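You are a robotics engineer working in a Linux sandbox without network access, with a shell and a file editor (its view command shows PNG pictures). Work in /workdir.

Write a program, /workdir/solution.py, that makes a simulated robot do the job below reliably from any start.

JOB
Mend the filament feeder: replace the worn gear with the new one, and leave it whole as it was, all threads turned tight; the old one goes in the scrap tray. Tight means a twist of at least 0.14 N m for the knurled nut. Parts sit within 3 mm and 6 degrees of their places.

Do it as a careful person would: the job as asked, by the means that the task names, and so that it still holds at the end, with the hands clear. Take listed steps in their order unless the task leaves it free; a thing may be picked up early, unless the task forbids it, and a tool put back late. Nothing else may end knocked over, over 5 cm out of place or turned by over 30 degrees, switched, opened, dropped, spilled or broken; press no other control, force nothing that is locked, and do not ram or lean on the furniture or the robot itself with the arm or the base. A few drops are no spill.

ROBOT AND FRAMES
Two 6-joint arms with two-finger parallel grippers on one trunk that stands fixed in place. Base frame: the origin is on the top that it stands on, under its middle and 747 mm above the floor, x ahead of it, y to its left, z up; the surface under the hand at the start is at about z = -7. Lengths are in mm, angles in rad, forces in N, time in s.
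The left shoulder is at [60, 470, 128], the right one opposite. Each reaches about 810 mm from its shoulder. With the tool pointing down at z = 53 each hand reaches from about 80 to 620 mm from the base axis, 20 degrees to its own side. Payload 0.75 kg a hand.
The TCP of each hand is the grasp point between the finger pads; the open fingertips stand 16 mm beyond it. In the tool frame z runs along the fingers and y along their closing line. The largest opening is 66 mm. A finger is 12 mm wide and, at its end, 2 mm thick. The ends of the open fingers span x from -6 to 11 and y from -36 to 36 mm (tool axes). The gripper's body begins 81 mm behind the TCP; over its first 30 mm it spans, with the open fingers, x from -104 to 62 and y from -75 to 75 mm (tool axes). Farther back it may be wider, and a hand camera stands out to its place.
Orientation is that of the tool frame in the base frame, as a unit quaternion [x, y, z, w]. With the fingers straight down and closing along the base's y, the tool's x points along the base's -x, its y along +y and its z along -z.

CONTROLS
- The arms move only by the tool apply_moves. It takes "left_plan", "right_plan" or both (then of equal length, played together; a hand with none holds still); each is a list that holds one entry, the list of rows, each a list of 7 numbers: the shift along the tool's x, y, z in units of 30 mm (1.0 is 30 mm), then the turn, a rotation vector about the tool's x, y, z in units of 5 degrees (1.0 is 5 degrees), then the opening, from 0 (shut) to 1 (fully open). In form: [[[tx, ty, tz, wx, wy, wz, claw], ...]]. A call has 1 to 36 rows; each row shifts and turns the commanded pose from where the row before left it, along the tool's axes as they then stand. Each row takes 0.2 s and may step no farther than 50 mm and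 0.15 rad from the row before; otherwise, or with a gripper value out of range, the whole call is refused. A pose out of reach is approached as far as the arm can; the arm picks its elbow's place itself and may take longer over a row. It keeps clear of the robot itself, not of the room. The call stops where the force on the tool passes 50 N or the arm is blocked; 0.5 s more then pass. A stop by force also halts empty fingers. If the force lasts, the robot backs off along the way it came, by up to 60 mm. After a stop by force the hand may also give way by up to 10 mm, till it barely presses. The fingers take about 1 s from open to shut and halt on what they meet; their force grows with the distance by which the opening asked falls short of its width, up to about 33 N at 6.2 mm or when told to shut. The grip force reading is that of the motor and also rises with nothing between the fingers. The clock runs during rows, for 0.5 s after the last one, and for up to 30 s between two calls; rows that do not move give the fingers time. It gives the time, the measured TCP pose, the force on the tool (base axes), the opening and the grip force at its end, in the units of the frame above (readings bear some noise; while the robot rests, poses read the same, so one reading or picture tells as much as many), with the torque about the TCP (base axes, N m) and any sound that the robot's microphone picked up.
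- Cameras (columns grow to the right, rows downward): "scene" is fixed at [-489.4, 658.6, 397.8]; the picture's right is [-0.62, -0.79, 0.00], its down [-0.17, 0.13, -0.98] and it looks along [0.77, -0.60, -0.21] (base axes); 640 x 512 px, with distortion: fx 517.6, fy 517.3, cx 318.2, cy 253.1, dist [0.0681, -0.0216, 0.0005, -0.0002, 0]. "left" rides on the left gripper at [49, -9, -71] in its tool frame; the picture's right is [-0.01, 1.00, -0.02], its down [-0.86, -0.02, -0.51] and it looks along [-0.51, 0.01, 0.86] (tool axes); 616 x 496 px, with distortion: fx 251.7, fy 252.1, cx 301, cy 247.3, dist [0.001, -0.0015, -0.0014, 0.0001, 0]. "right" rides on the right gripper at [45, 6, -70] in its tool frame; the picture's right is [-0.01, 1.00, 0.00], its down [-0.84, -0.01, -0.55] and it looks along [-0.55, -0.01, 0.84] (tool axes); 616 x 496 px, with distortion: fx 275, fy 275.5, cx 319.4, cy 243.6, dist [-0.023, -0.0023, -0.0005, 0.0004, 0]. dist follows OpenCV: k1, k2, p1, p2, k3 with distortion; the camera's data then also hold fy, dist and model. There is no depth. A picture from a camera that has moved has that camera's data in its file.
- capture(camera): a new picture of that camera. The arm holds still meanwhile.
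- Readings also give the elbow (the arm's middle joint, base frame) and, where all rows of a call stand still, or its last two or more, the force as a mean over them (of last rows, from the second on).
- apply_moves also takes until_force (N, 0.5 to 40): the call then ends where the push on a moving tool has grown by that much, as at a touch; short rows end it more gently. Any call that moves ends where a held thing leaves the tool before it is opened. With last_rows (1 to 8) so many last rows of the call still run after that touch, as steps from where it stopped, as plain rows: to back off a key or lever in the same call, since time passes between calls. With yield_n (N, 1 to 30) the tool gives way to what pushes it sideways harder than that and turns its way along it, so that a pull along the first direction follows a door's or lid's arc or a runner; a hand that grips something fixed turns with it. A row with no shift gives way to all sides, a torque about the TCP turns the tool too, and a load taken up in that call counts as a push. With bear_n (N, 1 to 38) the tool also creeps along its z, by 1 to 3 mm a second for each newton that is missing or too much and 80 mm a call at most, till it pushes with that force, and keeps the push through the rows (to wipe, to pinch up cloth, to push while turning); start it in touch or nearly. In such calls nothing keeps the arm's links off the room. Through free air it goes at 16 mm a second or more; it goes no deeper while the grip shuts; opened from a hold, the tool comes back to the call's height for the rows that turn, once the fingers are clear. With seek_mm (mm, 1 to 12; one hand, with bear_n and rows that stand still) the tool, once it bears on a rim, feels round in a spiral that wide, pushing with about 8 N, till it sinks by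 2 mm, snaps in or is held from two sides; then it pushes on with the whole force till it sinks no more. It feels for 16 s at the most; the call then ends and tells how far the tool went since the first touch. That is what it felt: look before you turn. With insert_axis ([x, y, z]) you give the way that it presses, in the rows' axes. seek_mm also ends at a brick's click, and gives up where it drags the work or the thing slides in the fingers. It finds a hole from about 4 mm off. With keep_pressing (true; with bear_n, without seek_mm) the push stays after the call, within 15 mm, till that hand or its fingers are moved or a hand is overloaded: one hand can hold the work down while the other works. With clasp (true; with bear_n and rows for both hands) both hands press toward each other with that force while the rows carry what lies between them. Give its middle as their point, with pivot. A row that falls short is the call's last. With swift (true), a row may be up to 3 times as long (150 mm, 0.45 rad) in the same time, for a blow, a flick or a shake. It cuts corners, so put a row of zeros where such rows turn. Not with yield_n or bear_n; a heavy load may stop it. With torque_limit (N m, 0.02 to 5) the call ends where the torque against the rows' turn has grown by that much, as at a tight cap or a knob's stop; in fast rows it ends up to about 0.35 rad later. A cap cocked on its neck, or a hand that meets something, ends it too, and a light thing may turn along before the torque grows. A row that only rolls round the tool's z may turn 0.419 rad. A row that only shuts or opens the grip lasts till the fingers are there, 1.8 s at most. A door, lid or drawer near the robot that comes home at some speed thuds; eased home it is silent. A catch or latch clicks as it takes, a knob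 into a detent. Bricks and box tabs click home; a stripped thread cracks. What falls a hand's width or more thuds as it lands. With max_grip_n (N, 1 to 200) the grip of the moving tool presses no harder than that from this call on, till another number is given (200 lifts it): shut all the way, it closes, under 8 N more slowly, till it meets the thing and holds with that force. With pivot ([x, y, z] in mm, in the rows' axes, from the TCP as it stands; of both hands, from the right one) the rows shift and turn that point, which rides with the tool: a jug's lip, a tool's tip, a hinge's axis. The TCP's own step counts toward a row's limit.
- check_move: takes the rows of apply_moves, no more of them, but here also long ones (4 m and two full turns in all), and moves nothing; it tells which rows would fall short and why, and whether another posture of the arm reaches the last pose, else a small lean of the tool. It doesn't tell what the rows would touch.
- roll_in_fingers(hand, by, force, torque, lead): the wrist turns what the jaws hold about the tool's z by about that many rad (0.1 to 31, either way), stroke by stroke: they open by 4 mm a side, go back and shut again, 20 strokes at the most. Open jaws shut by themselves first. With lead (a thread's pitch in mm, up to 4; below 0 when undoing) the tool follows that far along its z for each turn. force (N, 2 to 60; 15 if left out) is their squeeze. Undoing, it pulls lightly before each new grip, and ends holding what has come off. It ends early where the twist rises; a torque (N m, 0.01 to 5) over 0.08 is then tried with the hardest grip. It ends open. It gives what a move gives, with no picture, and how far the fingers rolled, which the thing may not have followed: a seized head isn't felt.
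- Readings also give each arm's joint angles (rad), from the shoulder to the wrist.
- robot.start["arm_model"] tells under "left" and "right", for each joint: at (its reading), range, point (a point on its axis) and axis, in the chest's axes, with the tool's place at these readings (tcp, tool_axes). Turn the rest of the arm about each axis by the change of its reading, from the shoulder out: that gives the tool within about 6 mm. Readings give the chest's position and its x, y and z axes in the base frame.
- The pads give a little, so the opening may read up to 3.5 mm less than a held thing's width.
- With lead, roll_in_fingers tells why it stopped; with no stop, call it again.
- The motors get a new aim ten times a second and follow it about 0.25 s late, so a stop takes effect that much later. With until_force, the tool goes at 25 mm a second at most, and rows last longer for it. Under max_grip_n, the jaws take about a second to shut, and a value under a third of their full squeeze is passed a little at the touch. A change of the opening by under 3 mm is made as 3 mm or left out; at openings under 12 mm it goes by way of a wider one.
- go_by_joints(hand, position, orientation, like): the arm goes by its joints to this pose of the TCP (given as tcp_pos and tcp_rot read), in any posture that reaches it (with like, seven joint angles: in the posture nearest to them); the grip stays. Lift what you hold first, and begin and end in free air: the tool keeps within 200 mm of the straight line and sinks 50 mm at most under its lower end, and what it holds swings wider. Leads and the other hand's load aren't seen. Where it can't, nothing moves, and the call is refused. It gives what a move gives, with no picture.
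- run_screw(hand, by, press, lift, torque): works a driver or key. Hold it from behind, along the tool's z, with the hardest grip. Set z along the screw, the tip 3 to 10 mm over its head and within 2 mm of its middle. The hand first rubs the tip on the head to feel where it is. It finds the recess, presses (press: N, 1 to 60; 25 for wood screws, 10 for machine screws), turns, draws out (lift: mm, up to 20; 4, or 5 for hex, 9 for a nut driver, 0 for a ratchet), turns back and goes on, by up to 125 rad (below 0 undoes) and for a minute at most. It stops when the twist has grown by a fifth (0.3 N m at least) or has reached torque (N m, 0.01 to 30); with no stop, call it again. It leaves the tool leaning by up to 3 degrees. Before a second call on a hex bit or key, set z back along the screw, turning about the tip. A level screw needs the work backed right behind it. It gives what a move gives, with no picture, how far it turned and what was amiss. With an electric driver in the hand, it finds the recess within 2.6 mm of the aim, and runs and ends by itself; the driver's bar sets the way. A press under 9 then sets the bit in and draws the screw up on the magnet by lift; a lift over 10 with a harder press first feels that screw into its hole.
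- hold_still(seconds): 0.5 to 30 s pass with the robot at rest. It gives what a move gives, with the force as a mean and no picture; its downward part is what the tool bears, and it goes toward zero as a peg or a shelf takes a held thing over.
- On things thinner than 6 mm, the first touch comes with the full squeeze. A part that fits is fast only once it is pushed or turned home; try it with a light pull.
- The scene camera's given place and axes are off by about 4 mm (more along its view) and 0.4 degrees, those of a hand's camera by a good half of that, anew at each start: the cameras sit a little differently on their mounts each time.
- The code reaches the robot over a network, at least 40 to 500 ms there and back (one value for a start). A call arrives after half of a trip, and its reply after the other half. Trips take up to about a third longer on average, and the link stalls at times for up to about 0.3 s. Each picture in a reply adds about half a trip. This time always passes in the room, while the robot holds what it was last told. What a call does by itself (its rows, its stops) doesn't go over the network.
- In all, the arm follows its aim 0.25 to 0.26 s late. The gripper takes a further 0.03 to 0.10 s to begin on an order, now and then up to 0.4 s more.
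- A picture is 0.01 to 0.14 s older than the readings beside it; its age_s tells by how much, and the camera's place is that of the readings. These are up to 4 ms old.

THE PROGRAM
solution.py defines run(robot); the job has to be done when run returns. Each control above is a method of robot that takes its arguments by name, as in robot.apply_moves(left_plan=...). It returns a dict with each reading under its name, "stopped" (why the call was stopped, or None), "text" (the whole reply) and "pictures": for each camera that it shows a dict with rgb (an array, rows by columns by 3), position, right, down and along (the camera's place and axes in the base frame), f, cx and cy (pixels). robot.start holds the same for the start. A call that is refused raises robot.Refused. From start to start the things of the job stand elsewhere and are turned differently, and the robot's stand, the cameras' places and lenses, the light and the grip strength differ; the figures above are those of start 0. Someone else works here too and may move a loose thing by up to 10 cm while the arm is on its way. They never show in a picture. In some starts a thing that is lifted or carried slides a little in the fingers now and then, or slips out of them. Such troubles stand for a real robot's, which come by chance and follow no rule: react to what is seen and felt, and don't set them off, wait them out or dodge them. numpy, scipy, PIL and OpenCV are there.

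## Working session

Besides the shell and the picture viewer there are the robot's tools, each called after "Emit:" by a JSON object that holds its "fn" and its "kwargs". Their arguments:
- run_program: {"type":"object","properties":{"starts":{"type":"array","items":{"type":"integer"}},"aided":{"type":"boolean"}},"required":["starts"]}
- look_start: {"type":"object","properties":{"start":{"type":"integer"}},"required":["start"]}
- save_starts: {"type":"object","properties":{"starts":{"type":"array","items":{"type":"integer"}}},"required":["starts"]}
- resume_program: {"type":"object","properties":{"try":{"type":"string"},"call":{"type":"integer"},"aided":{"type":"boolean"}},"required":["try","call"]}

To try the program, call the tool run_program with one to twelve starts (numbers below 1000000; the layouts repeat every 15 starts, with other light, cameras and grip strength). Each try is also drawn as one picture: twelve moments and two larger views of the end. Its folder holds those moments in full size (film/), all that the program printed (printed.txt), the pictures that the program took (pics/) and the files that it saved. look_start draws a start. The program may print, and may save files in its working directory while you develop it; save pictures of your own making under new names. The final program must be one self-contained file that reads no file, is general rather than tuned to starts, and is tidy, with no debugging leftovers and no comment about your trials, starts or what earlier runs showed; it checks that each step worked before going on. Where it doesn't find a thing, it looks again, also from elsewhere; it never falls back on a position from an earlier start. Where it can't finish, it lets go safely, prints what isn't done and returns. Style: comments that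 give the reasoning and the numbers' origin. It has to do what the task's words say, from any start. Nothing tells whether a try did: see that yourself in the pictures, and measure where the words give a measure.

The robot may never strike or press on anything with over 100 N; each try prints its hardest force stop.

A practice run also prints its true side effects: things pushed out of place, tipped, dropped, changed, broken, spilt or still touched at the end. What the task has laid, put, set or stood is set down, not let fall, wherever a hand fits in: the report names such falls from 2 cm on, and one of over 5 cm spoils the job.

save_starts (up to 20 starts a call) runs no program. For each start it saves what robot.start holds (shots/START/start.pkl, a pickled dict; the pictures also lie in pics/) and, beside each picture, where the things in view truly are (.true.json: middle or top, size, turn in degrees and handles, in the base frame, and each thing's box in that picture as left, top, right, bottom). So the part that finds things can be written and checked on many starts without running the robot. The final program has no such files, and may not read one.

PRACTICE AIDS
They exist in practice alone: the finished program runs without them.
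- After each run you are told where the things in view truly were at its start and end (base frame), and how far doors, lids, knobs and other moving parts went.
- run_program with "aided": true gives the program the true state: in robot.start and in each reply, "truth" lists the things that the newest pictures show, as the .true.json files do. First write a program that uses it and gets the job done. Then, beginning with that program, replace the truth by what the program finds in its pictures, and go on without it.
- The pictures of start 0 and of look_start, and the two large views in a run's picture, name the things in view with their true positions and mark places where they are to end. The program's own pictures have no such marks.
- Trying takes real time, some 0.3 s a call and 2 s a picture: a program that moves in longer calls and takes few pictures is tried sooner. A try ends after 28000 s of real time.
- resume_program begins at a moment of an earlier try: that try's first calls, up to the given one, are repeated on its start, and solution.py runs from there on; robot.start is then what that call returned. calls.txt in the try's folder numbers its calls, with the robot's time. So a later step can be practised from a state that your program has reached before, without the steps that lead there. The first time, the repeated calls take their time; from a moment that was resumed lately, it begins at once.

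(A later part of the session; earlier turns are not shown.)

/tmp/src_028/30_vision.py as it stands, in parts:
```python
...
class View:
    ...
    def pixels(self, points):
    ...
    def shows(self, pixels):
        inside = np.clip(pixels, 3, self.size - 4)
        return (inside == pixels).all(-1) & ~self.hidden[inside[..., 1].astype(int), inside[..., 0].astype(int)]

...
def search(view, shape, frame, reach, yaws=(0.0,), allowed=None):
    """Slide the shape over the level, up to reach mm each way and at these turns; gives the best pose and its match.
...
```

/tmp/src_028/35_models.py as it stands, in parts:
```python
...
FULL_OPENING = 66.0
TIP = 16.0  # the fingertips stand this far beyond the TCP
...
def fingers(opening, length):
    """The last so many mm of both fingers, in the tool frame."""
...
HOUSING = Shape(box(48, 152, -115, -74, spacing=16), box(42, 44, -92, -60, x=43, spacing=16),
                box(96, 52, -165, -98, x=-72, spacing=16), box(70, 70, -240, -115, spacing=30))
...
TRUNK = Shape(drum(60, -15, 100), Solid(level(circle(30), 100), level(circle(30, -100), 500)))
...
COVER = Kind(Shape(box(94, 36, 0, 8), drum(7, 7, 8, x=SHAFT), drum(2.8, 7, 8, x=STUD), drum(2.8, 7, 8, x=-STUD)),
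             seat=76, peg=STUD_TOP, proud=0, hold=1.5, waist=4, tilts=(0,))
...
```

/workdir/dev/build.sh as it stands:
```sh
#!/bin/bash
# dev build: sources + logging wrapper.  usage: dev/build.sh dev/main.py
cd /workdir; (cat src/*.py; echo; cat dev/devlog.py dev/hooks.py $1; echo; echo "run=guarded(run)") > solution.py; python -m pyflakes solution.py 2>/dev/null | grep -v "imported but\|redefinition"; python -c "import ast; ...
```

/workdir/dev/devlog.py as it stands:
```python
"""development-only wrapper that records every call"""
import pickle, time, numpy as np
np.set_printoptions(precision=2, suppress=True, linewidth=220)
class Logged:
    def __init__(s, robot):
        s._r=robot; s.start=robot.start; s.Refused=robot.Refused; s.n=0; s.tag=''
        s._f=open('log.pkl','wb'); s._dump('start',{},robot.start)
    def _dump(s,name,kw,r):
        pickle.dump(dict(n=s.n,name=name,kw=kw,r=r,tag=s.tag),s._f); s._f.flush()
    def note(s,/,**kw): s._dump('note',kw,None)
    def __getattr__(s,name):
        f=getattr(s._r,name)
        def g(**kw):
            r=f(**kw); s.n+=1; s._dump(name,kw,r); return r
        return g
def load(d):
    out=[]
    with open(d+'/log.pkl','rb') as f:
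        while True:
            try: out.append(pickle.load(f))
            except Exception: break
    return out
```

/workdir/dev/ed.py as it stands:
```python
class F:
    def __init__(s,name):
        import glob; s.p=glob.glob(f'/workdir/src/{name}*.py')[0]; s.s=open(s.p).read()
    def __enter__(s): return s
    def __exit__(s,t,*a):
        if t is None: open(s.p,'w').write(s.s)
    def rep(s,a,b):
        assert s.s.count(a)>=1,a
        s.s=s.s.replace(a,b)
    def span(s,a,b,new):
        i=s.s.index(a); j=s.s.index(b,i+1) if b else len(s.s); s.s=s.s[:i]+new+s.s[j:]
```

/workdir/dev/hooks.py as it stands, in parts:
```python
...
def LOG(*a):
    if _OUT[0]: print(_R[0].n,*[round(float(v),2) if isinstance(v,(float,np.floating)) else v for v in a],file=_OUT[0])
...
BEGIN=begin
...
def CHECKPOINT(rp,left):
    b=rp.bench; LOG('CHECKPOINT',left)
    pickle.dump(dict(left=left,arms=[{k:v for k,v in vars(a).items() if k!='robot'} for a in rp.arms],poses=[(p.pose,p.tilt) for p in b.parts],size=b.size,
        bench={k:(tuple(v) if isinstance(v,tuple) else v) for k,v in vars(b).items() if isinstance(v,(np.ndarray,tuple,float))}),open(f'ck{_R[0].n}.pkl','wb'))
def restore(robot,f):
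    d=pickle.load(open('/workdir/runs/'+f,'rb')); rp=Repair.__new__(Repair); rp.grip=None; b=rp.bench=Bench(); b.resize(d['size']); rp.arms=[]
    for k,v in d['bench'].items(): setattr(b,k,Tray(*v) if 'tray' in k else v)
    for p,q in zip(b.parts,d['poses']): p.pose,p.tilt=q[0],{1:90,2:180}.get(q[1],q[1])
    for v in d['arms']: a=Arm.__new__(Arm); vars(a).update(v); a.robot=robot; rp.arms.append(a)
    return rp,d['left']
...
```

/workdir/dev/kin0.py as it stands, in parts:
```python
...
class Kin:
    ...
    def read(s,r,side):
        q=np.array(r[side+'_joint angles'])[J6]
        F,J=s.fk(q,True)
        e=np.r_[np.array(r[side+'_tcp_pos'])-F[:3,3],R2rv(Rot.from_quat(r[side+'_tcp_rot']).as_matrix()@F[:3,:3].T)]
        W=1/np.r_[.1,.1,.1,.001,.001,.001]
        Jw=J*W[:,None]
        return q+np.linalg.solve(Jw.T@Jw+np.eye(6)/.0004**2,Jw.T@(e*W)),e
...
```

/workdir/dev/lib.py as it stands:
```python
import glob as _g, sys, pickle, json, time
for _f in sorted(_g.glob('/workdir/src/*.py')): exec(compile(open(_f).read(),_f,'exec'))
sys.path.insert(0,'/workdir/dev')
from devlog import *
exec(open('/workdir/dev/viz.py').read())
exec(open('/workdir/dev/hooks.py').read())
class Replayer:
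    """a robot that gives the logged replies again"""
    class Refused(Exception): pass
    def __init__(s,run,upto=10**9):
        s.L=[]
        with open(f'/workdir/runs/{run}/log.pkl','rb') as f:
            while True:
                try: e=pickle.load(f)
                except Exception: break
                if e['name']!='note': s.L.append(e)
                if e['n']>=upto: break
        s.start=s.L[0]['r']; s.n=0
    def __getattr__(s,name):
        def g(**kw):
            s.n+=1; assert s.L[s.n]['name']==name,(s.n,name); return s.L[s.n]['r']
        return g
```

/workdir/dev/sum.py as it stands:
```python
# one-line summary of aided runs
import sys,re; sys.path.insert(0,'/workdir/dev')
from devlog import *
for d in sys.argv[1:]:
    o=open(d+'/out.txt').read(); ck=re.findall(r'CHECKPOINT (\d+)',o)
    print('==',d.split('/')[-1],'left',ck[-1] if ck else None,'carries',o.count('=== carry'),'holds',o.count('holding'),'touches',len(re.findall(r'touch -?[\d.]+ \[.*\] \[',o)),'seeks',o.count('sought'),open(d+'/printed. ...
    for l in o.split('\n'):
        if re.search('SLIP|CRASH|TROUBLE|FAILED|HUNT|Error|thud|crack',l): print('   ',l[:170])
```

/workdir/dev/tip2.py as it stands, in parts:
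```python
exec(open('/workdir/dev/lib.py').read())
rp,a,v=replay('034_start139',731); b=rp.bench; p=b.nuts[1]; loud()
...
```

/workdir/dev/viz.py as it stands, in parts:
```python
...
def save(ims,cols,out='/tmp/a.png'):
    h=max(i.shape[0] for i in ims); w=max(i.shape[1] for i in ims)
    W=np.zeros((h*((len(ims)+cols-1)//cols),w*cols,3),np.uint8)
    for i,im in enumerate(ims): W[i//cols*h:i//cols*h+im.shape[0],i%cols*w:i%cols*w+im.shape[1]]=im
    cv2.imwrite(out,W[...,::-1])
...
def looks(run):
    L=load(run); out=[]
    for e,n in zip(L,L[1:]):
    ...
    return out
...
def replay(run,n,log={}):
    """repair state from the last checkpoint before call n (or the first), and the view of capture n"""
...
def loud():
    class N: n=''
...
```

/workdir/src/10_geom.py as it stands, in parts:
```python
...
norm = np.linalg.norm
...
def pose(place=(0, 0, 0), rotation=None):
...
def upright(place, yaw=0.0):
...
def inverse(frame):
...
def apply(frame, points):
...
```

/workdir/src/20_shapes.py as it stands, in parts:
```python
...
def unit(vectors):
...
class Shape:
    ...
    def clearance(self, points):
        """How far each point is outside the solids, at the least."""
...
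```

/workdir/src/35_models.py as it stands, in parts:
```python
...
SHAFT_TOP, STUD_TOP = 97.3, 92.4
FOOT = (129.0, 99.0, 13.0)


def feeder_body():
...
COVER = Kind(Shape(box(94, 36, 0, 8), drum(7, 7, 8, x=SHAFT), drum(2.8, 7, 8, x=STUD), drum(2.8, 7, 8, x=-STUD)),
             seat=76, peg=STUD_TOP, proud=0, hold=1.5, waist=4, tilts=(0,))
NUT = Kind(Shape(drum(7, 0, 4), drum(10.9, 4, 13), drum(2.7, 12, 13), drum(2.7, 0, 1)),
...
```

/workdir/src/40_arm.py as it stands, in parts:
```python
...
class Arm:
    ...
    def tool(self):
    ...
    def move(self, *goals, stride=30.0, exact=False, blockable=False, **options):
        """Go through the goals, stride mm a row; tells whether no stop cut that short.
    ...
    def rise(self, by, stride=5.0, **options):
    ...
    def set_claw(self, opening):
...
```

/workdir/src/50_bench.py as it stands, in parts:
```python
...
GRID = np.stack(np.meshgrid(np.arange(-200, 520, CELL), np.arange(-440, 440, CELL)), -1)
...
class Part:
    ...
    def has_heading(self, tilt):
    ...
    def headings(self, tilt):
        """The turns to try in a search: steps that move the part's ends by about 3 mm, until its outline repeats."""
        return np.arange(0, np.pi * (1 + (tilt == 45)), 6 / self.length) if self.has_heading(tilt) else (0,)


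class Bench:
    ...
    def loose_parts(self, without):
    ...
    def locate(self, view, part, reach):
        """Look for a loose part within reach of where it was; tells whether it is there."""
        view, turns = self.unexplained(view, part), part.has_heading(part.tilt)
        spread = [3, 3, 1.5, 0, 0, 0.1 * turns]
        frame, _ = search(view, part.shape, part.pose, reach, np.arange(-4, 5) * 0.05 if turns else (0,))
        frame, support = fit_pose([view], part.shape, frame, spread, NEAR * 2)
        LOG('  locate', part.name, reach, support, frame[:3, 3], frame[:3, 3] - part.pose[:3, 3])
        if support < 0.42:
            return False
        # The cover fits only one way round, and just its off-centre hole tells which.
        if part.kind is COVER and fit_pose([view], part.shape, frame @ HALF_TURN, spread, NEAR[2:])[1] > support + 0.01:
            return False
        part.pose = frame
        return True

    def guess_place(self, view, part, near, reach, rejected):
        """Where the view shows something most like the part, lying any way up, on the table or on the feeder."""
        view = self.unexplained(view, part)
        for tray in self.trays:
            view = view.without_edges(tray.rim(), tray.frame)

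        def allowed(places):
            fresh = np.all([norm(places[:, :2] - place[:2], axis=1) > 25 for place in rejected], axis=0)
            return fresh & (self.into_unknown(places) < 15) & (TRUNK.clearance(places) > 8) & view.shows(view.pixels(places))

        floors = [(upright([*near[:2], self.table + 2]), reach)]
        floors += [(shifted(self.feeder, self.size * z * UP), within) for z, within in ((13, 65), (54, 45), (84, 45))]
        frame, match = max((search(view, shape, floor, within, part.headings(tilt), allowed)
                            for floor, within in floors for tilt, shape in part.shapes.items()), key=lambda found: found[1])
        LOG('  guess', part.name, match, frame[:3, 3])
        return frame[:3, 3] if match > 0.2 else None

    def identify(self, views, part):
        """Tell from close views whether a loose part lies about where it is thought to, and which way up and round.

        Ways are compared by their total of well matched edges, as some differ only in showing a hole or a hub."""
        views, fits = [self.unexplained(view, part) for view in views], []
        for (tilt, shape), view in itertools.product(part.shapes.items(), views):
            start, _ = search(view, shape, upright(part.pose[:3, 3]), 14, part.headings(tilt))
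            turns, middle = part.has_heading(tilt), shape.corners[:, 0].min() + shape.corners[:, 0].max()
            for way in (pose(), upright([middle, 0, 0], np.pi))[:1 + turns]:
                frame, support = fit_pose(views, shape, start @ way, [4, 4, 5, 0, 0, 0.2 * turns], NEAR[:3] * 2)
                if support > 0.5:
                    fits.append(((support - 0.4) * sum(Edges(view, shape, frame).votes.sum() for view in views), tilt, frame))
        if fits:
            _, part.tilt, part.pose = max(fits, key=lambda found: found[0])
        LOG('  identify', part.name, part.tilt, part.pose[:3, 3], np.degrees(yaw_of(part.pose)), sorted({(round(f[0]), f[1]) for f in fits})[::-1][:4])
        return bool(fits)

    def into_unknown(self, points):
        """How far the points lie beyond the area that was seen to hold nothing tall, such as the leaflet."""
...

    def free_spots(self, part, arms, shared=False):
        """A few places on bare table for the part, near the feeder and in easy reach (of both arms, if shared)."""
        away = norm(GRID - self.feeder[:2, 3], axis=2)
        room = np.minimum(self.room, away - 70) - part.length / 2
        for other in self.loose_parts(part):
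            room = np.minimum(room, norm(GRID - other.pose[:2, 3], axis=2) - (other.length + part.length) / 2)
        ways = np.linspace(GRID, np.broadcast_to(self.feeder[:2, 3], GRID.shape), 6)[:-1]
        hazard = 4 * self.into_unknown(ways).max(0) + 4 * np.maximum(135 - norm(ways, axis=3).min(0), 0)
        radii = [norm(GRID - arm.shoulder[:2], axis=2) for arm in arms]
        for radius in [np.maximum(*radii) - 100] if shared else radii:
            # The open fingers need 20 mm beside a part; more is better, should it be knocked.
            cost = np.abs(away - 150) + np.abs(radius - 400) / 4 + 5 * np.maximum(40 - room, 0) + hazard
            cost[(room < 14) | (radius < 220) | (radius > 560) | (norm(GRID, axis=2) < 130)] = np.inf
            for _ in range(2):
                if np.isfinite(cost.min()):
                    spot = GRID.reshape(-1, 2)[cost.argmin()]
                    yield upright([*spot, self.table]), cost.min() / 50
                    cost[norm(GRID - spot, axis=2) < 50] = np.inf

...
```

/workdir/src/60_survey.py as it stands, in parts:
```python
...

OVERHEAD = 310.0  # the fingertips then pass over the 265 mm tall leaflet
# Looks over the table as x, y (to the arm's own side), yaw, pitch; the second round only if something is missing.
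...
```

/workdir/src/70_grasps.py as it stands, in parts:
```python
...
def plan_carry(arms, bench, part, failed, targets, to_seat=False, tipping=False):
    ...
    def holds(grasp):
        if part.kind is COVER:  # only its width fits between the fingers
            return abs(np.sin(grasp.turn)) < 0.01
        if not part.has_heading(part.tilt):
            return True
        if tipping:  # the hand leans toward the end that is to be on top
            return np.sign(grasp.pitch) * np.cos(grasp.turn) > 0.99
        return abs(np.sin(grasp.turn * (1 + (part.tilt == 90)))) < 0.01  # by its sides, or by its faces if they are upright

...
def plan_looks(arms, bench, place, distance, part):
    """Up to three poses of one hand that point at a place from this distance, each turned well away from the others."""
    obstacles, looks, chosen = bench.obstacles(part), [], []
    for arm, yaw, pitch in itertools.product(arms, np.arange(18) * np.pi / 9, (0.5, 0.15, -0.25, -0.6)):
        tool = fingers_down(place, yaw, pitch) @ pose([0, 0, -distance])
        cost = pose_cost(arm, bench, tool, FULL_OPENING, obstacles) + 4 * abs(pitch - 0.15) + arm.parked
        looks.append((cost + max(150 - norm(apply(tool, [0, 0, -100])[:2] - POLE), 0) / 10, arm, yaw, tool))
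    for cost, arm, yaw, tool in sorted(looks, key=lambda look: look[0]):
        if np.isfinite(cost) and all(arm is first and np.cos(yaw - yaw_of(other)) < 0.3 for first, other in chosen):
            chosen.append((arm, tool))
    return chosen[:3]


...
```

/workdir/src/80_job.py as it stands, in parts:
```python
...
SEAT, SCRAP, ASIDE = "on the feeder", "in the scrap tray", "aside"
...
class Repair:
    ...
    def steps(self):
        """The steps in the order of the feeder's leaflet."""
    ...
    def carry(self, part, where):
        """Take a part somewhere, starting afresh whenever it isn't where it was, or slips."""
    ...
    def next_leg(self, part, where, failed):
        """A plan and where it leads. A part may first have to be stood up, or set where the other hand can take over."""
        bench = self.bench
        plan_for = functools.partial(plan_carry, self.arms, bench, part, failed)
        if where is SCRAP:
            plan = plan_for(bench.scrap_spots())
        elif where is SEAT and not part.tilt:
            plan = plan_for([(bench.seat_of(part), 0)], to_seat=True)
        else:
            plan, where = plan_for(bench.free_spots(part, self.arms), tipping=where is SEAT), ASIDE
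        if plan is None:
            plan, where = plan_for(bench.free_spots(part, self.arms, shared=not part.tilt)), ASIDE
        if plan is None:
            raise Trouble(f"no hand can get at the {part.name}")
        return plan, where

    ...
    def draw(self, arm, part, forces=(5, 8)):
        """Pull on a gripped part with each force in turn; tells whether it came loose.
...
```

```bash
cd /workdir && python dev/sum.py runs/035* | grep -v "HUNTED\| 37 HUNT" | cut -c1-120 | head -70; cat dev/tr.py; python dev/tr.py runs/035_start150 0 710 leaflet | tr ';' '\n' | cut -c1-100 | head -20;  grep -E "===|    ! |INJ" runs/035_start150/out.txt | cut -c1-140 | grep -v "pop"
```

```text
== 035_start139 left 0 carries 13 holds 1 touches 5 seeks 0 
    714     ! left  {'heard': 'thud'}
    715 SLIP knob [210.9  115.41 123.49]
== 035_start150 left 5 carries 7 holds 1 touches 1 seeks 0 Stopped: the cover is nowhere to be seen. Not done: put the c
    361 SLIP cover [ 102.1  -133.17  131.18]
    376 HUNT cover [ 101.11 -134.89   -8.33]
    708 TROUBLE Traceback (most recent call last):
== 035_start151 left 0 carries 15 holds 1 touches 5 seeks 0 
    177     ! left  {'heard': 'thud'}
    178 SLIP first nut [189.95  78.71 132.43]
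    193 HUNT first nut [190.37  78.88  -9.26]
    324   draw second nut 0.46 [ -0.3  -1.5 -11.9] popthud
    337   draw second nut 0.15 [  0.4  -1.3 -10.5] popthud
    346   draw second nut 3.6 [ 0.8 -1.9 -3. ] popthud
    374   draw cover 4.21 [-0.1  1.9 -3.9] popthud
    405   draw worn gear 3.39 [-1.1  3.8 -6.4] popthud
    410     ! left  {'heard': 'thud'}
    411 SLIP worn gear [195.83  39.8  133.09]
    427 HUNT worn gear [195.34  41.68  -9.7 ]
== 035_start152 left 0 carries 12 holds 0 touches 5 seeks 0 
    75     ! right  {'heard': 'thud'}
    76 SLIP knob [ 322.69 -148.9   129.28]
    91 HUNT knob [ 322.   -150.95  -10.52]
    179   draw first nut 0.27 [  2.8   4.3 -11.1] popthud
    194   draw first nut 1.22 [  0.9   1.3 -13.5] popthud
    206   draw first nut 7.96 [ 2.9  4.2 -1.3] popthud
    211     ! right  {'heard': 'thud'}
    212 SLIP first nut [209.72 -70.97 127.11]
    313     ! left  {'heard': 'thud'}
    314 SLIP second nut [268.54   7.87 124.73]
    328 HUNT second nut [292.97   8.44  71.79]
    360   draw cover 3.13 [-0.9 -0.2 -3.8] popthudthud
    365     ! right  {'heard': 'thud'}
    366 SLIP cover [ 358.68 -127.76  125.87]
    382 HUNT cover [ 359.51 -129.31  -11.48]
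    414   draw worn gear 3.4 [-1.5 -1.8 -4.9] popthudthudthud
    419     ! right  {'heard': 'thud'}
    420 SLIP worn gear [202.31 -31.4  124.3 ]
    436 HUNT worn gear [203.34 -33.49 -11.64]
== 035_start153 left 0 carries 13 holds 0 touches 5 seeks 0 
    333 SLIP worn gear [148.89 -25.54 127.94]
    345 HUNT worn gear [150.24 -26.3   -8.49]
    561     ! left  {'heard': 'thud'}
    562 SLIP first nut [286.62  59.85 127.11]
    578 HUNT first nut [286.74  59.94  -8.67]
== 035_start155 left 0 carries 10 holds 1 touches 5 seeks 0 
    96     ! right  {'heard': 'thud'}
    97 SLIP knob [ 247.09 -120.82  138.72]
    166   draw first nut 0.08 [ 1.2  6.1 -7.4] popthud
    176   draw first nut 0.15 [ 1.2  2.  -7.7] popthud
    189   draw first nut 0.13 [ 0.6  1.9 -9.2] popthud
    199   draw first nut 6.94 [ 0.7  2.6 -1.7] popthud
    262   draw second nut 0.03 [-1.3  0.1 -8.9] popthud
    273   draw second nut 0.21 [ 0.6  5.3 -7.3] popthud
    282   draw second nut 3.14 [-0.4  1.8 -2.3] popthud
    307   draw cover 5.88 [ 0.   3.2 -1.9] popthud
    335   draw worn gear 3.36 [-0.4 -2.1 -5.1] popthud
== 035_start157 left 0 carries 13 holds 1 touches 5 seeks 0 
    541     ! left  {'heard': 'thud'}
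    542 SLIP second nut [273.46  75.91 126.33]
    675     ! left  {'heard': 'thud'}
    676 SLIP knob [292.75 142.39 130.35]
== 035_start158 left 0 carries 17 holds 1 touches 5 seeks 0 
    94     ! right  {'heard': 'thud'}
    95 SLIP knob [201.82 -92.39 125.29]
    178   draw first nut 0.03 [ 0.3  1.8 -9.6] popthud
    189   draw first nut 0.18 [  0.6   3.  -10.3] popthud
    199   draw first nut -0.01 [ 1.1  2.5 -8.1] popthud
    213   draw first nut 6.63 [ 0.7  1.5 -3.2] popthud
    289   draw second nut 0.02 [ 0.  -0.2 -8. ] popthud
# truth track of named things: tr.py run from to name...
import sys; sys.path.insert(0,'/workdir/dev')
from devlog import *
last={}
for e in load(sys.argv[1]):
    if int(sys.argv[2])<=e['n']<=int(sys.argv[3]) and e['r']:
        for w in sys.argv[4:]:
            cur=sorted((tuple(int(v) for v in t['centre']),int(t['yaw']),t['tilt']) for t in e['r'].get('truth',[]) if w in t['name'] and 'centre' in t)
            new=[c for c in cur if c not in last.get(w,[])]
            if new: print(e['n'],w,*new,end='; '); last[w]=cur+last.get(w,[])[:2]
print()
0 leaflet ((517, -178, 125), -84, 0)
 531 leaflet ((446, -206, 141), -74, 12)
 532 leaflet ((419, -213, 149), -71, 19)
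 533 leaflet ((426, -211, 146), -71, 16)
 534 leaflet ((435, -206, 141), -70, 11)
 535 leaflet ((436, -205, 139), -70, 10)
 536 leaflet ((418, -199, 127), -59, 1)
 537 leaflet ((432, -206, 125), -62, 0)
 546 leaflet ((433, -206, 125), -62, 0)
 550 leaflet ((433, -204, 125), -62, 0)
 565 leaflet ((471, -183, 148), -62, 17)
 566 leaflet ((474, -182, 148), -62, 18)
 567 leaflet ((475, -181, 149), -62, 18)
 569 leaflet ((440, -199, 130), -62, 3)
 570 leaflet ((440, -199, 129), -62, 2)
 571 leaflet ((437, -200, 125), -63, 0)
 573 leaflet ((468, -184, 144), -63, 14)
 574 leaflet ((444, -192, 125), -65, 0)
 586 leaflet ((312, -62, 129), -77, 1)
 587 leaflet ((308, -64, 130), -77, 3)
56 === carry knob aside 0
104 === carry first nut aside 0
174 === carry second nut aside 0
259 === carry cover aside 0
285 === carry worn gear in the scrap tray 0
318 === carry new gear on the feeder 0
347 === carry cover on the feeder 0
361 INJECTED DROP cover 0.61
531     ! left stopped in row 28 (left hand): the arm was blocked (hand on something outside); the commanded pose is now the  {}
587     ! right stopped in row 3 (right hand): the arm was blocked (hand on something outside); the commanded pose is now the  {}
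644     ! left  {'left hand out of reach, approached as far as the arm can': "row 7 (row 7: the arm would meet the robot's body; short by 5.
645     ! left  {'left hand out of reach, approached as far as the arm can': "row 1 (row 1: the arm would meet the robot's body; short by 5.
699     ! right  {'right hand out of reach, approached as far as the arm can': "row 12 (row 12: the arm would meet the robot's body; short b
700     ! right  {'right hand out of reach, approached as far as the arm can': "row 1 (row 1: the arm would meet the robot's body; short by 
```

View /workdir/runs/035_start150/film.png

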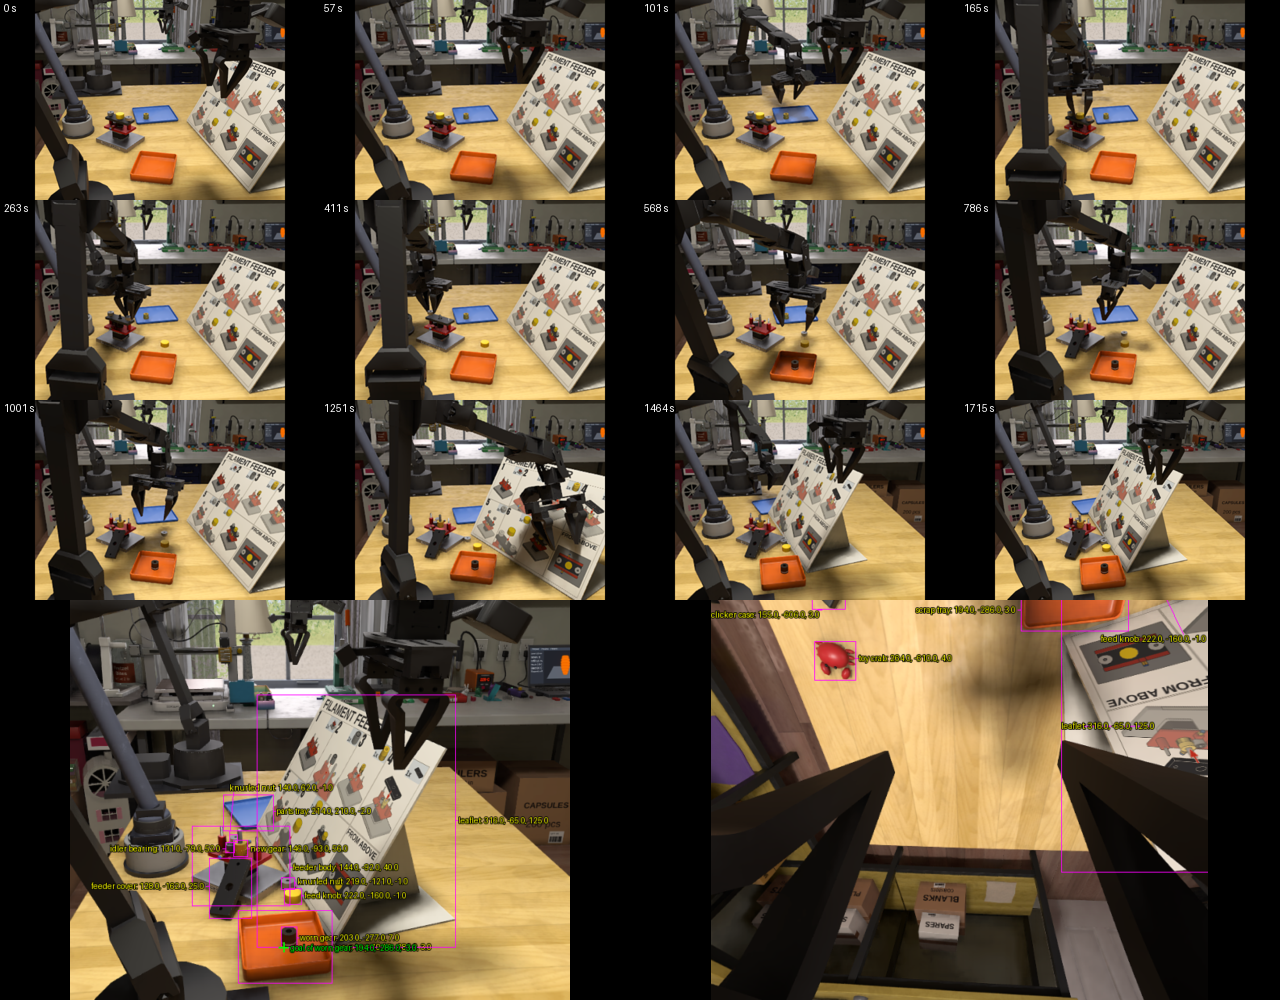

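```bash
cd /workdir; python dev/tr.py runs/035_start150 355 420 cover; python dev/tr.py runs/035_start158 900 944 nut; awk '$1>=361 && $1<=540' runs/035_start150/out.txt | tr -s ' ' | cut -c1-110 | head -24; tail -8 runs/035_start158/out.txt | cut -c1-100; cp -r src /tmp/src_before_lean
```

```text
355 cover ((25, -194, -4), -121, 0); 357 cover ((25, -194, -3), -121, 0); 358 cover ((25, -197, 120), -120, 0); 359 cover ((95, -135, 120), -121, 0); 360 cover ((129, -160, 25), -117, 143); 365 cover ((128, -161, 25), -117, 144); 367 cover ((128, -162, 24), -118, 144); 
900 nut ((90, -83, 78), 132, 0) ((163, -76, 78), -87, 0); 921 nut ((90, -82, 78), 132, 0) ((163, -76, 78), -86, 0); 923 nut ((163, -77, 78), -87, 0); 
361 INJECTED DROP cover 0.61
361 SLIP cover [ 102.1 -133.17 131.18]
376 identify cover 0 [ 101.11 -134.89 -8.33] -0.0 []
376 HUNT cover [ 101.11 -134.89 -8.33]
380 guess cover 0.42 [ 133.4 -152.45 4.46]
394 identify cover 0 [ 133.4 -152.45 4.46] -0.0 []
398 guess cover 0.25 [ 222.71 -182.47 -6.33]
412 identify cover 0 [ 222.71 -182.47 -6.33] -0.0 []
416 guess cover 0.29 [ 99.35 -140.17 -6.33]
430 identify cover 0 [ 99.35 -140.17 -6.33] -0.0 []
434 guess cover 0.35 [ 269.17 -271.99 -6.33]
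448 identify cover 0 [ 269.17 -271.99 -6.33] -0.0 []
452 guess cover 0.29 [ -73.69 -180.77 -6.33]
466 identify cover 0 [ -73.69 -180.77 -6.33] -0.0 []
471 guess cover 0.37 [ 240.55 -219. -6.33]
485 identify cover 0 [ 240.55 -219. -6.33] -0.0 []
489 guess cover 0.59 [150.88 -58.13 4.46]
503 identify cover 0 [150.88 -58.13 4.46] -0.0 []
507 guess cover 0.45 [168.57 -36.4 4.46]
521 identify cover 0 [168.57 -36.4 4.46] -0.0 []
525 guess cover 0.37 [449.79 46.37 -6.33]
531 ! left stopped in row 28 (left hand): the arm was blocked (hand on something outside); the commanded pose 
540 identify cover 0 [449.79 46.37 -6.33] -0.0 []
939   refit 0.68 [127.39 -78.81 -11.08] 4.88
939   on peg cover 0.51 [-0.29 -0.26  0.3 ]
939   on peg first nut 0.69 [0.02 0.06 0.57]
939   on peg second nut 0.63 [0.04 0.24 0.62]
939   on peg knob 0.72 [-0.09  0.03  1.73]
942   tray 0.82 [0. 0.] [ 0.36 -0.3   0.   -0.    0.  ]
942   locate worn gear 8 0.73 [254.76  12.88  -9.49] [ 0.39  0.04 -0.09]
942 CHECKPOINT 0
```

```bash
cd /workdir && cat > /tmp/e.py <<'E'
exec(open('dev/ed.py').read())
with F('35') as f:
    f.rep("hold=1.5, waist=4, tilts=(0,))","hold=1.5, waist=4, tilts=(0, 12, 32, 52))  # it may lean on the feeder")
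with F('50') as f:
    f.rep("""        return np.arange(0, np.pi * (1 + (tilt == 45)), 6 / self.length) if self.has_heading(tilt) else (0,)
""",'''        return np.arange(0, np.pi * (1 + (0 < tilt < 90)), 6 / self.length) if self.has_heading(tilt) else (0,)

    def leeway(self, tilt):
        """How far it may be turned about its x, y and z from a pose that a search has found."""
        leaning = self.kind is COVER and tilt > 0
        return [0.1 * leaning, 0.1 * leaning, 0.15 * self.has_heading(tilt)]
''')
    f.rep("spread = [3, 3, 1.5, 0, 0, 0.1 * turns]","spread = [3, 3, 1.5, *part.leeway(part.tilt)]")
    f.rep("[4, 4, 5, 0, 0, 0.2 * turns]","[4, 4, 5, *part.leeway(tilt)]")
    f.rep("""                if support > 0.5:
                    fits""","""                if support > 0.5 and (tilt == 0 or (frame @ part.rests[tilt])[2, 2] < np.cos(0.07)):  # else it isn't tilted
                    fits""")
    f.rep("(self.into_unknown(places) < 15) & (TRUNK.clearance(places) > 8) & view.shows(view.pixels(places))",
          "safe & view.shows(view.pixels(places))")
    f.rep("""            return fresh & safe""","""            safe = (self.into_unknown(places) < 15) & (self.through_unknown(places) < 40) & (TRUNK.clearance(places) > 8)
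            return fresh & safe""")
    f.rep('''    def free_spots(self''','''    def through_unknown(self, points):
        """The same for the straight ways from the feeder to the points."""
        ends = points[..., :2]
        return self.into_unknown(np.linspace(ends, np.broadcast_to(self.feeder[:2, 3], ends.shape), 8)).max(0)

    def free_spots(self''')
    f.rep("""        hazard = 4 * self.into_unknown(ways).max(0) + 4""","""        hazard = 4 * self.through_unknown(GRID) + 4""")
with F('70') as f:
    f.rep("""        looks.append((cost + max(150""","""        hand = apply(tool, (HOUSING + fingers(FULL_OPENING, 75)).corners)
        if (bench.through_unknown(hand[hand[:, 2] < bench.table + LEAFLET + 15]) < 90).all():  # its face slopes away
            looks.append((cost + max(150""")
with F('35') as f:
    f.rep("FOOT = (129.0, 99.0, 13.0)\n","FOOT = (129.0, 99.0, 13.0)\nLEAFLET = 265.0  # its height; it is the tallest thing on the table\n")
with F('60') as f:
    f.rep("OVERHEAD = 310.0  # the fingertips then pass over the 265 mm tall leaflet","OVERHEAD = LEAFLET + TIP + 29  # a TCP at this height passes over everything")
with F('70') as f:
    f.span("        if part.kind is COVER:  # only its width","        return abs(np.sin(grasp.turn * (1","""        if not part.has_heading(part.tilt):
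            return True
        if tipping:  # the hand leans toward the end that is to be on top
            return np.sign(grasp.pitch) * np.cos(grasp.turn) > 0.99
""")
with F('80') as f:
    f.rep("""            plan, where = plan_for(bench.free_spots(part, self.arms), tipping=where is SEAT), ASIDE
""","""            tipping = part.tilt > 0 and (where is SEAT or part.kind is COVER)
            plan, where = plan_for(bench.free_spots(part, self.arms), tipping=tipping), ASIDE
""")
E
python /tmp/e.py; cat > dev/lean1.py <<'E'
exec(open('/workdir/dev/lib.py').read())
run='035_start150'; L=load('runs/'+run); loud()
def views(a,b): return [replay(run,e['n'])[2] for e in L if e['name']=='capture' and a<e['n']<=b]
rp,a,v=replay(run,380); b=rp.bench; p=b.cover
t=time.time(); print(b.guess_place(v,p,[101,-135],120,[]),time.time()-t)
for (n0,n1),pl in (((361,376),[101.11,-134.89,-8.33]),((380,394),[133.4,-152.45,4.46]),((380,394),[133.4,-152.45,-6]),((489,503),[150.88,-58.13,4.46])):
    V=views(n0,n1); p.pose=upright(pl); p.tilt=0; t=time.time(); ok=b.identify(V,p); M=p.pose@p.rests[p.tilt]
    print(ok,time.time()-t,apply(M,[0,0,4]),np.degrees(np.arccos(M[2,2])))
    if ok:
        save([draw(v,[(p.shape,p.pose)],sc=1) for v in V],3); print(rp.next_leg(p,SEAT,[])[1])
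E
export OMP_NUM_THREADS=1; python dev/lean1.py
```

```text
   guess cover 0.49 [ 134.31 -160.38   -6.33]
[ 134.31 -160.38   -6.33] 143.00623631477356
   identify cover 0 [ 101.11 -134.89   -8.33] -0.0 []
False 17.237231016159058 [ 101.11 -134.89   -4.33] 0.0
   identify cover 32 [ 137.41 -163.16   -3.32] -122.88 [(139, 32), (139, 12), (138, 32), (137, 12)]
True 16.537320137023926 [ 133.27 -162.63   24.26] 36.36962545259832
   plan 5.59 right -0.28 180 135 [  30.   -195.     -8.33] t 692.5
aside
   identify cover 32 [ 137.42 -163.16   -3.34] -122.9 [(139, 32), (138, 12), (136, 52), (87, 52)]
True 14.684864521026611 [ 133.28 -162.63   24.24] 36.37168686427714
   plan 5.59 right -0.28 180 135 [  30.   -195.     -8.33] t 692.5
aside
   identify cover 0 [150.88 -58.13   4.46] -0.0 []
False 14.913861274719238 [150.88 -58.13   8.46] 0.0
```

```bash
cd /workdir && cat > /tmp/e.py <<'E'
exec(open('dev/ed.py').read())
with F('35') as f:
    f.rep("tilts=(0, 12, 32, 52))","tilts=(0, 15, 35, 55))")
with F('50') as f:
    f.rep("if support > 0.5 and (tilt == 0 or (frame @ part.rests[tilt])[2, 2] < np.cos(0.07)):  # else it isn't tilted",
          "if support > 0.5 and frame[2, 2] > np.cos(0.2):  # beyond that, another tilt is nearer")
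    f.rep("""        frame, match = max((search(view, shape, floor, within, part.headings(tilt), allowed)
                            for floor, within in floors for tilt, shape in part.shapes.items()), key=lambda found: found[1])
""","""        tilts = (0,) if part.kind is COVER else part.kind.tilts  # from above, a leaning cover looks much like a flat one
        frame, match = max((search(view, part.shapes[tilt], floor, within, part.headings(tilt), allowed)
                            for floor, within in floors for tilt in tilts), key=lambda found: found[1])
""")
E
python /tmp/e.py; export OMP_NUM_THREADS=1; python dev/lean1.py; cat > dev/look1.py <<'E'
# do the usual looks still exist with the hard limit on the unknown area?
exec(open('/workdir/dev/lib.py').read())
import glob,re
for run in sys.argv[1:]:
    cks=sorted(int(re.findall(r'ck(\d+)',f)[0]) for f in glob.glob(f'/workdir/runs/{run}/ck*.pkl'))
    rp,_=restore(None,f'{run}/ck{cks[4]}.pkl'); b=rp.bench
    n=lambda pl,d,p:len(plan_looks(rp.arms,b,pl,d,p))
    print(run,'parts',[n(p.pose[:3,3],70,p) for p in b.loose_parts(None)],'tray',n(b.scrap_tray.frame[:3,3],200,b.worn),n(b.parts_tray.frame[:3,3],190,b.new),'feeder',[n(b.feeder[:3,3],d,None) for d in(170,220)],
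          'unk',[round(float(b.through_unknown(p.pose[:3,3]))) for p in b.loose_parts(None)],flush=True)
E
python dev/look1.py 033_start{111,112,114,115,116,117,118,119,120,128} 035_start{139,151,152,153,155}
```

```text
   guess cover 0.42 [ 133.4  -152.45    4.46]
[ 133.4  -152.45    4.46] 16.736746311187744
   identify cover 0 [ 101.11 -134.89   -8.33] -0.0 []
False 17.9975688457489 [ 101.11 -134.89   -4.33] 0.0
   identify cover 35 [ 136.85 -164.49   -5.26] -122.88 [(139, 35), (81, 35)]
True 17.37107825279236 [ 133.27 -162.64   24.28] 36.385323013924165
   plan 6.01 right -0.31 180 135 [  30.   -195.     -8.33] t 692.5
aside
   identify cover 35 [ 136.84 -164.5    -5.3 ] -122.86 [(138, 35)]
True 14.930572748184204 [ 133.27 -162.63   24.24] 36.355673399446474
   plan 6.01 right -0.31 180 135 [  30.   -195.     -8.33] t 692.5
aside
   identify cover 0 [150.88 -58.13   4.46] -0.0 []
False 15.558152198791504 [150.88 -58.13   8.46] 0.0
033_start111 parts [3, 3, 3, 3, 3] tray 3 3 feeder [3, 3] unk [0, 0, 0, 0, 0]
033_start112 parts [3, 3, 3, 3, 3] tray 3 3 feeder [3, 3] unk [0, 0, 0, 0, 0]
033_start114 parts [3, 3, 3, 3, 3] tray 3 3 feeder [3, 3] unk [0, 0, 0, 0, 0]
033_start115 parts [3, 3, 3, 3, 3] tray 3 3 feeder [3, 3] unk [0, 0, 0, 0, 0]
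033_start116 parts [3, 3, 3, 3, 3] tray 3 3 feeder [3, 3] unk [0, 0, 0, 0, 0]
033_start117 parts [3, 3, 3, 3, 3] tray 3 3 feeder [3, 3] unk [0, 0, 0, 0, 0]
033_start118 parts [3, 3, 3, 3, 3] tray 3 3 feeder [3, 3] unk [0, 0, 0, 0, 0]
033_start119 parts [3, 3, 3, 3, 3] tray 3 3 feeder [3, 3] unk [0, 0, 0, 0, 0]
033_start120 parts [3, 2, 3, 3, 3] tray 3 3 feeder [3, 3] unk [0, 0, 0, 0, 0]
033_start128 parts [3, 3, 3, 3, 3] tray 3 3 feeder [3, 3] unk [0, 0, 0, 0, 0]
035_start139 parts [3, 3, 3, 3, 3] tray 3 3 feeder [3, 3] unk [0, 0, 0, 0, 0]
035_start151 parts [3, 3, 3, 3, 3] tray 3 3 feeder [3, 3] unk [0, 0, 0, 0, 0]
035_start152 parts [3, 3, 3, 3, 3] tray 3 3 feeder [3, 3] unk [0, 0, 0, 0, 0]
035_start153 parts [3, 3, 3, 3, 3] tray 3 3 feeder [3, 3] unk [0, 0, 0, 0, 0]
035_start155 parts [3, 3, 3, 3, 3] tray 3 3 feeder [3, 3] unk [0, 0, 0, 0, 0]
```

```bash
cd /workdir && cat > dev/exp_c.py <<'E'
_take0=Repair.take; _arm=[0]; _rng=np.random.default_rng(1)
def _take(self,part,grasp,sure):
    ok=_take0(self,part,grasp,sure); arm=grasp.arm
    if ok and _arm[0]:
        _arm[0]=0; r=np.random.default_rng(int(abs(self.bench.feeder[0,3])*1000))
        arm.rise(max(self.bench.table+140-arm.tool[2,3],1),stride=12.)
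        c=self.bench.feeder[:3,3]; d=arm.tool[:3,3]-c; d[2]=0
        if norm(d)<60: d=next(self.bench.free_spots(part,[arm]))[0][:3,3]-c; d[2]=0
        to=c+unit(d)*r.uniform(15,70); to[2]=arm.tool[2,3]
        arm.move(pose(to,arm.tool[:3,:3]),stride=16.)
        arm.set_claw(arm.opening+10); arm.set_claw(0); t=arm.robot.capture(camera=arm.side)['truth']
        LOG('INJECTED DROP',[(np.round(apply(inverse(self.bench.feeder),np.array(x['centre'],float))),x['yaw'],x['tilt']) for x in t if 'cover' in x['name']]); raise Slip
    return ok
Repair.take=_take
def run(robot):
    robot=BEGIN(robot); rp=Repair(robot); b=rp.bench
    for n,f in list(rp.steps())[:4]: f()
    CHECKPOINT(rp,8)
    for where in (ASIDE,SEAT,ASIDE,SEAT):
        _arm[0]=1; rp.carry(b.cover,where); CHECKPOINT(rp,8)
E
dev/build.sh dev/exp_c.py
```

```text
(no output)
```

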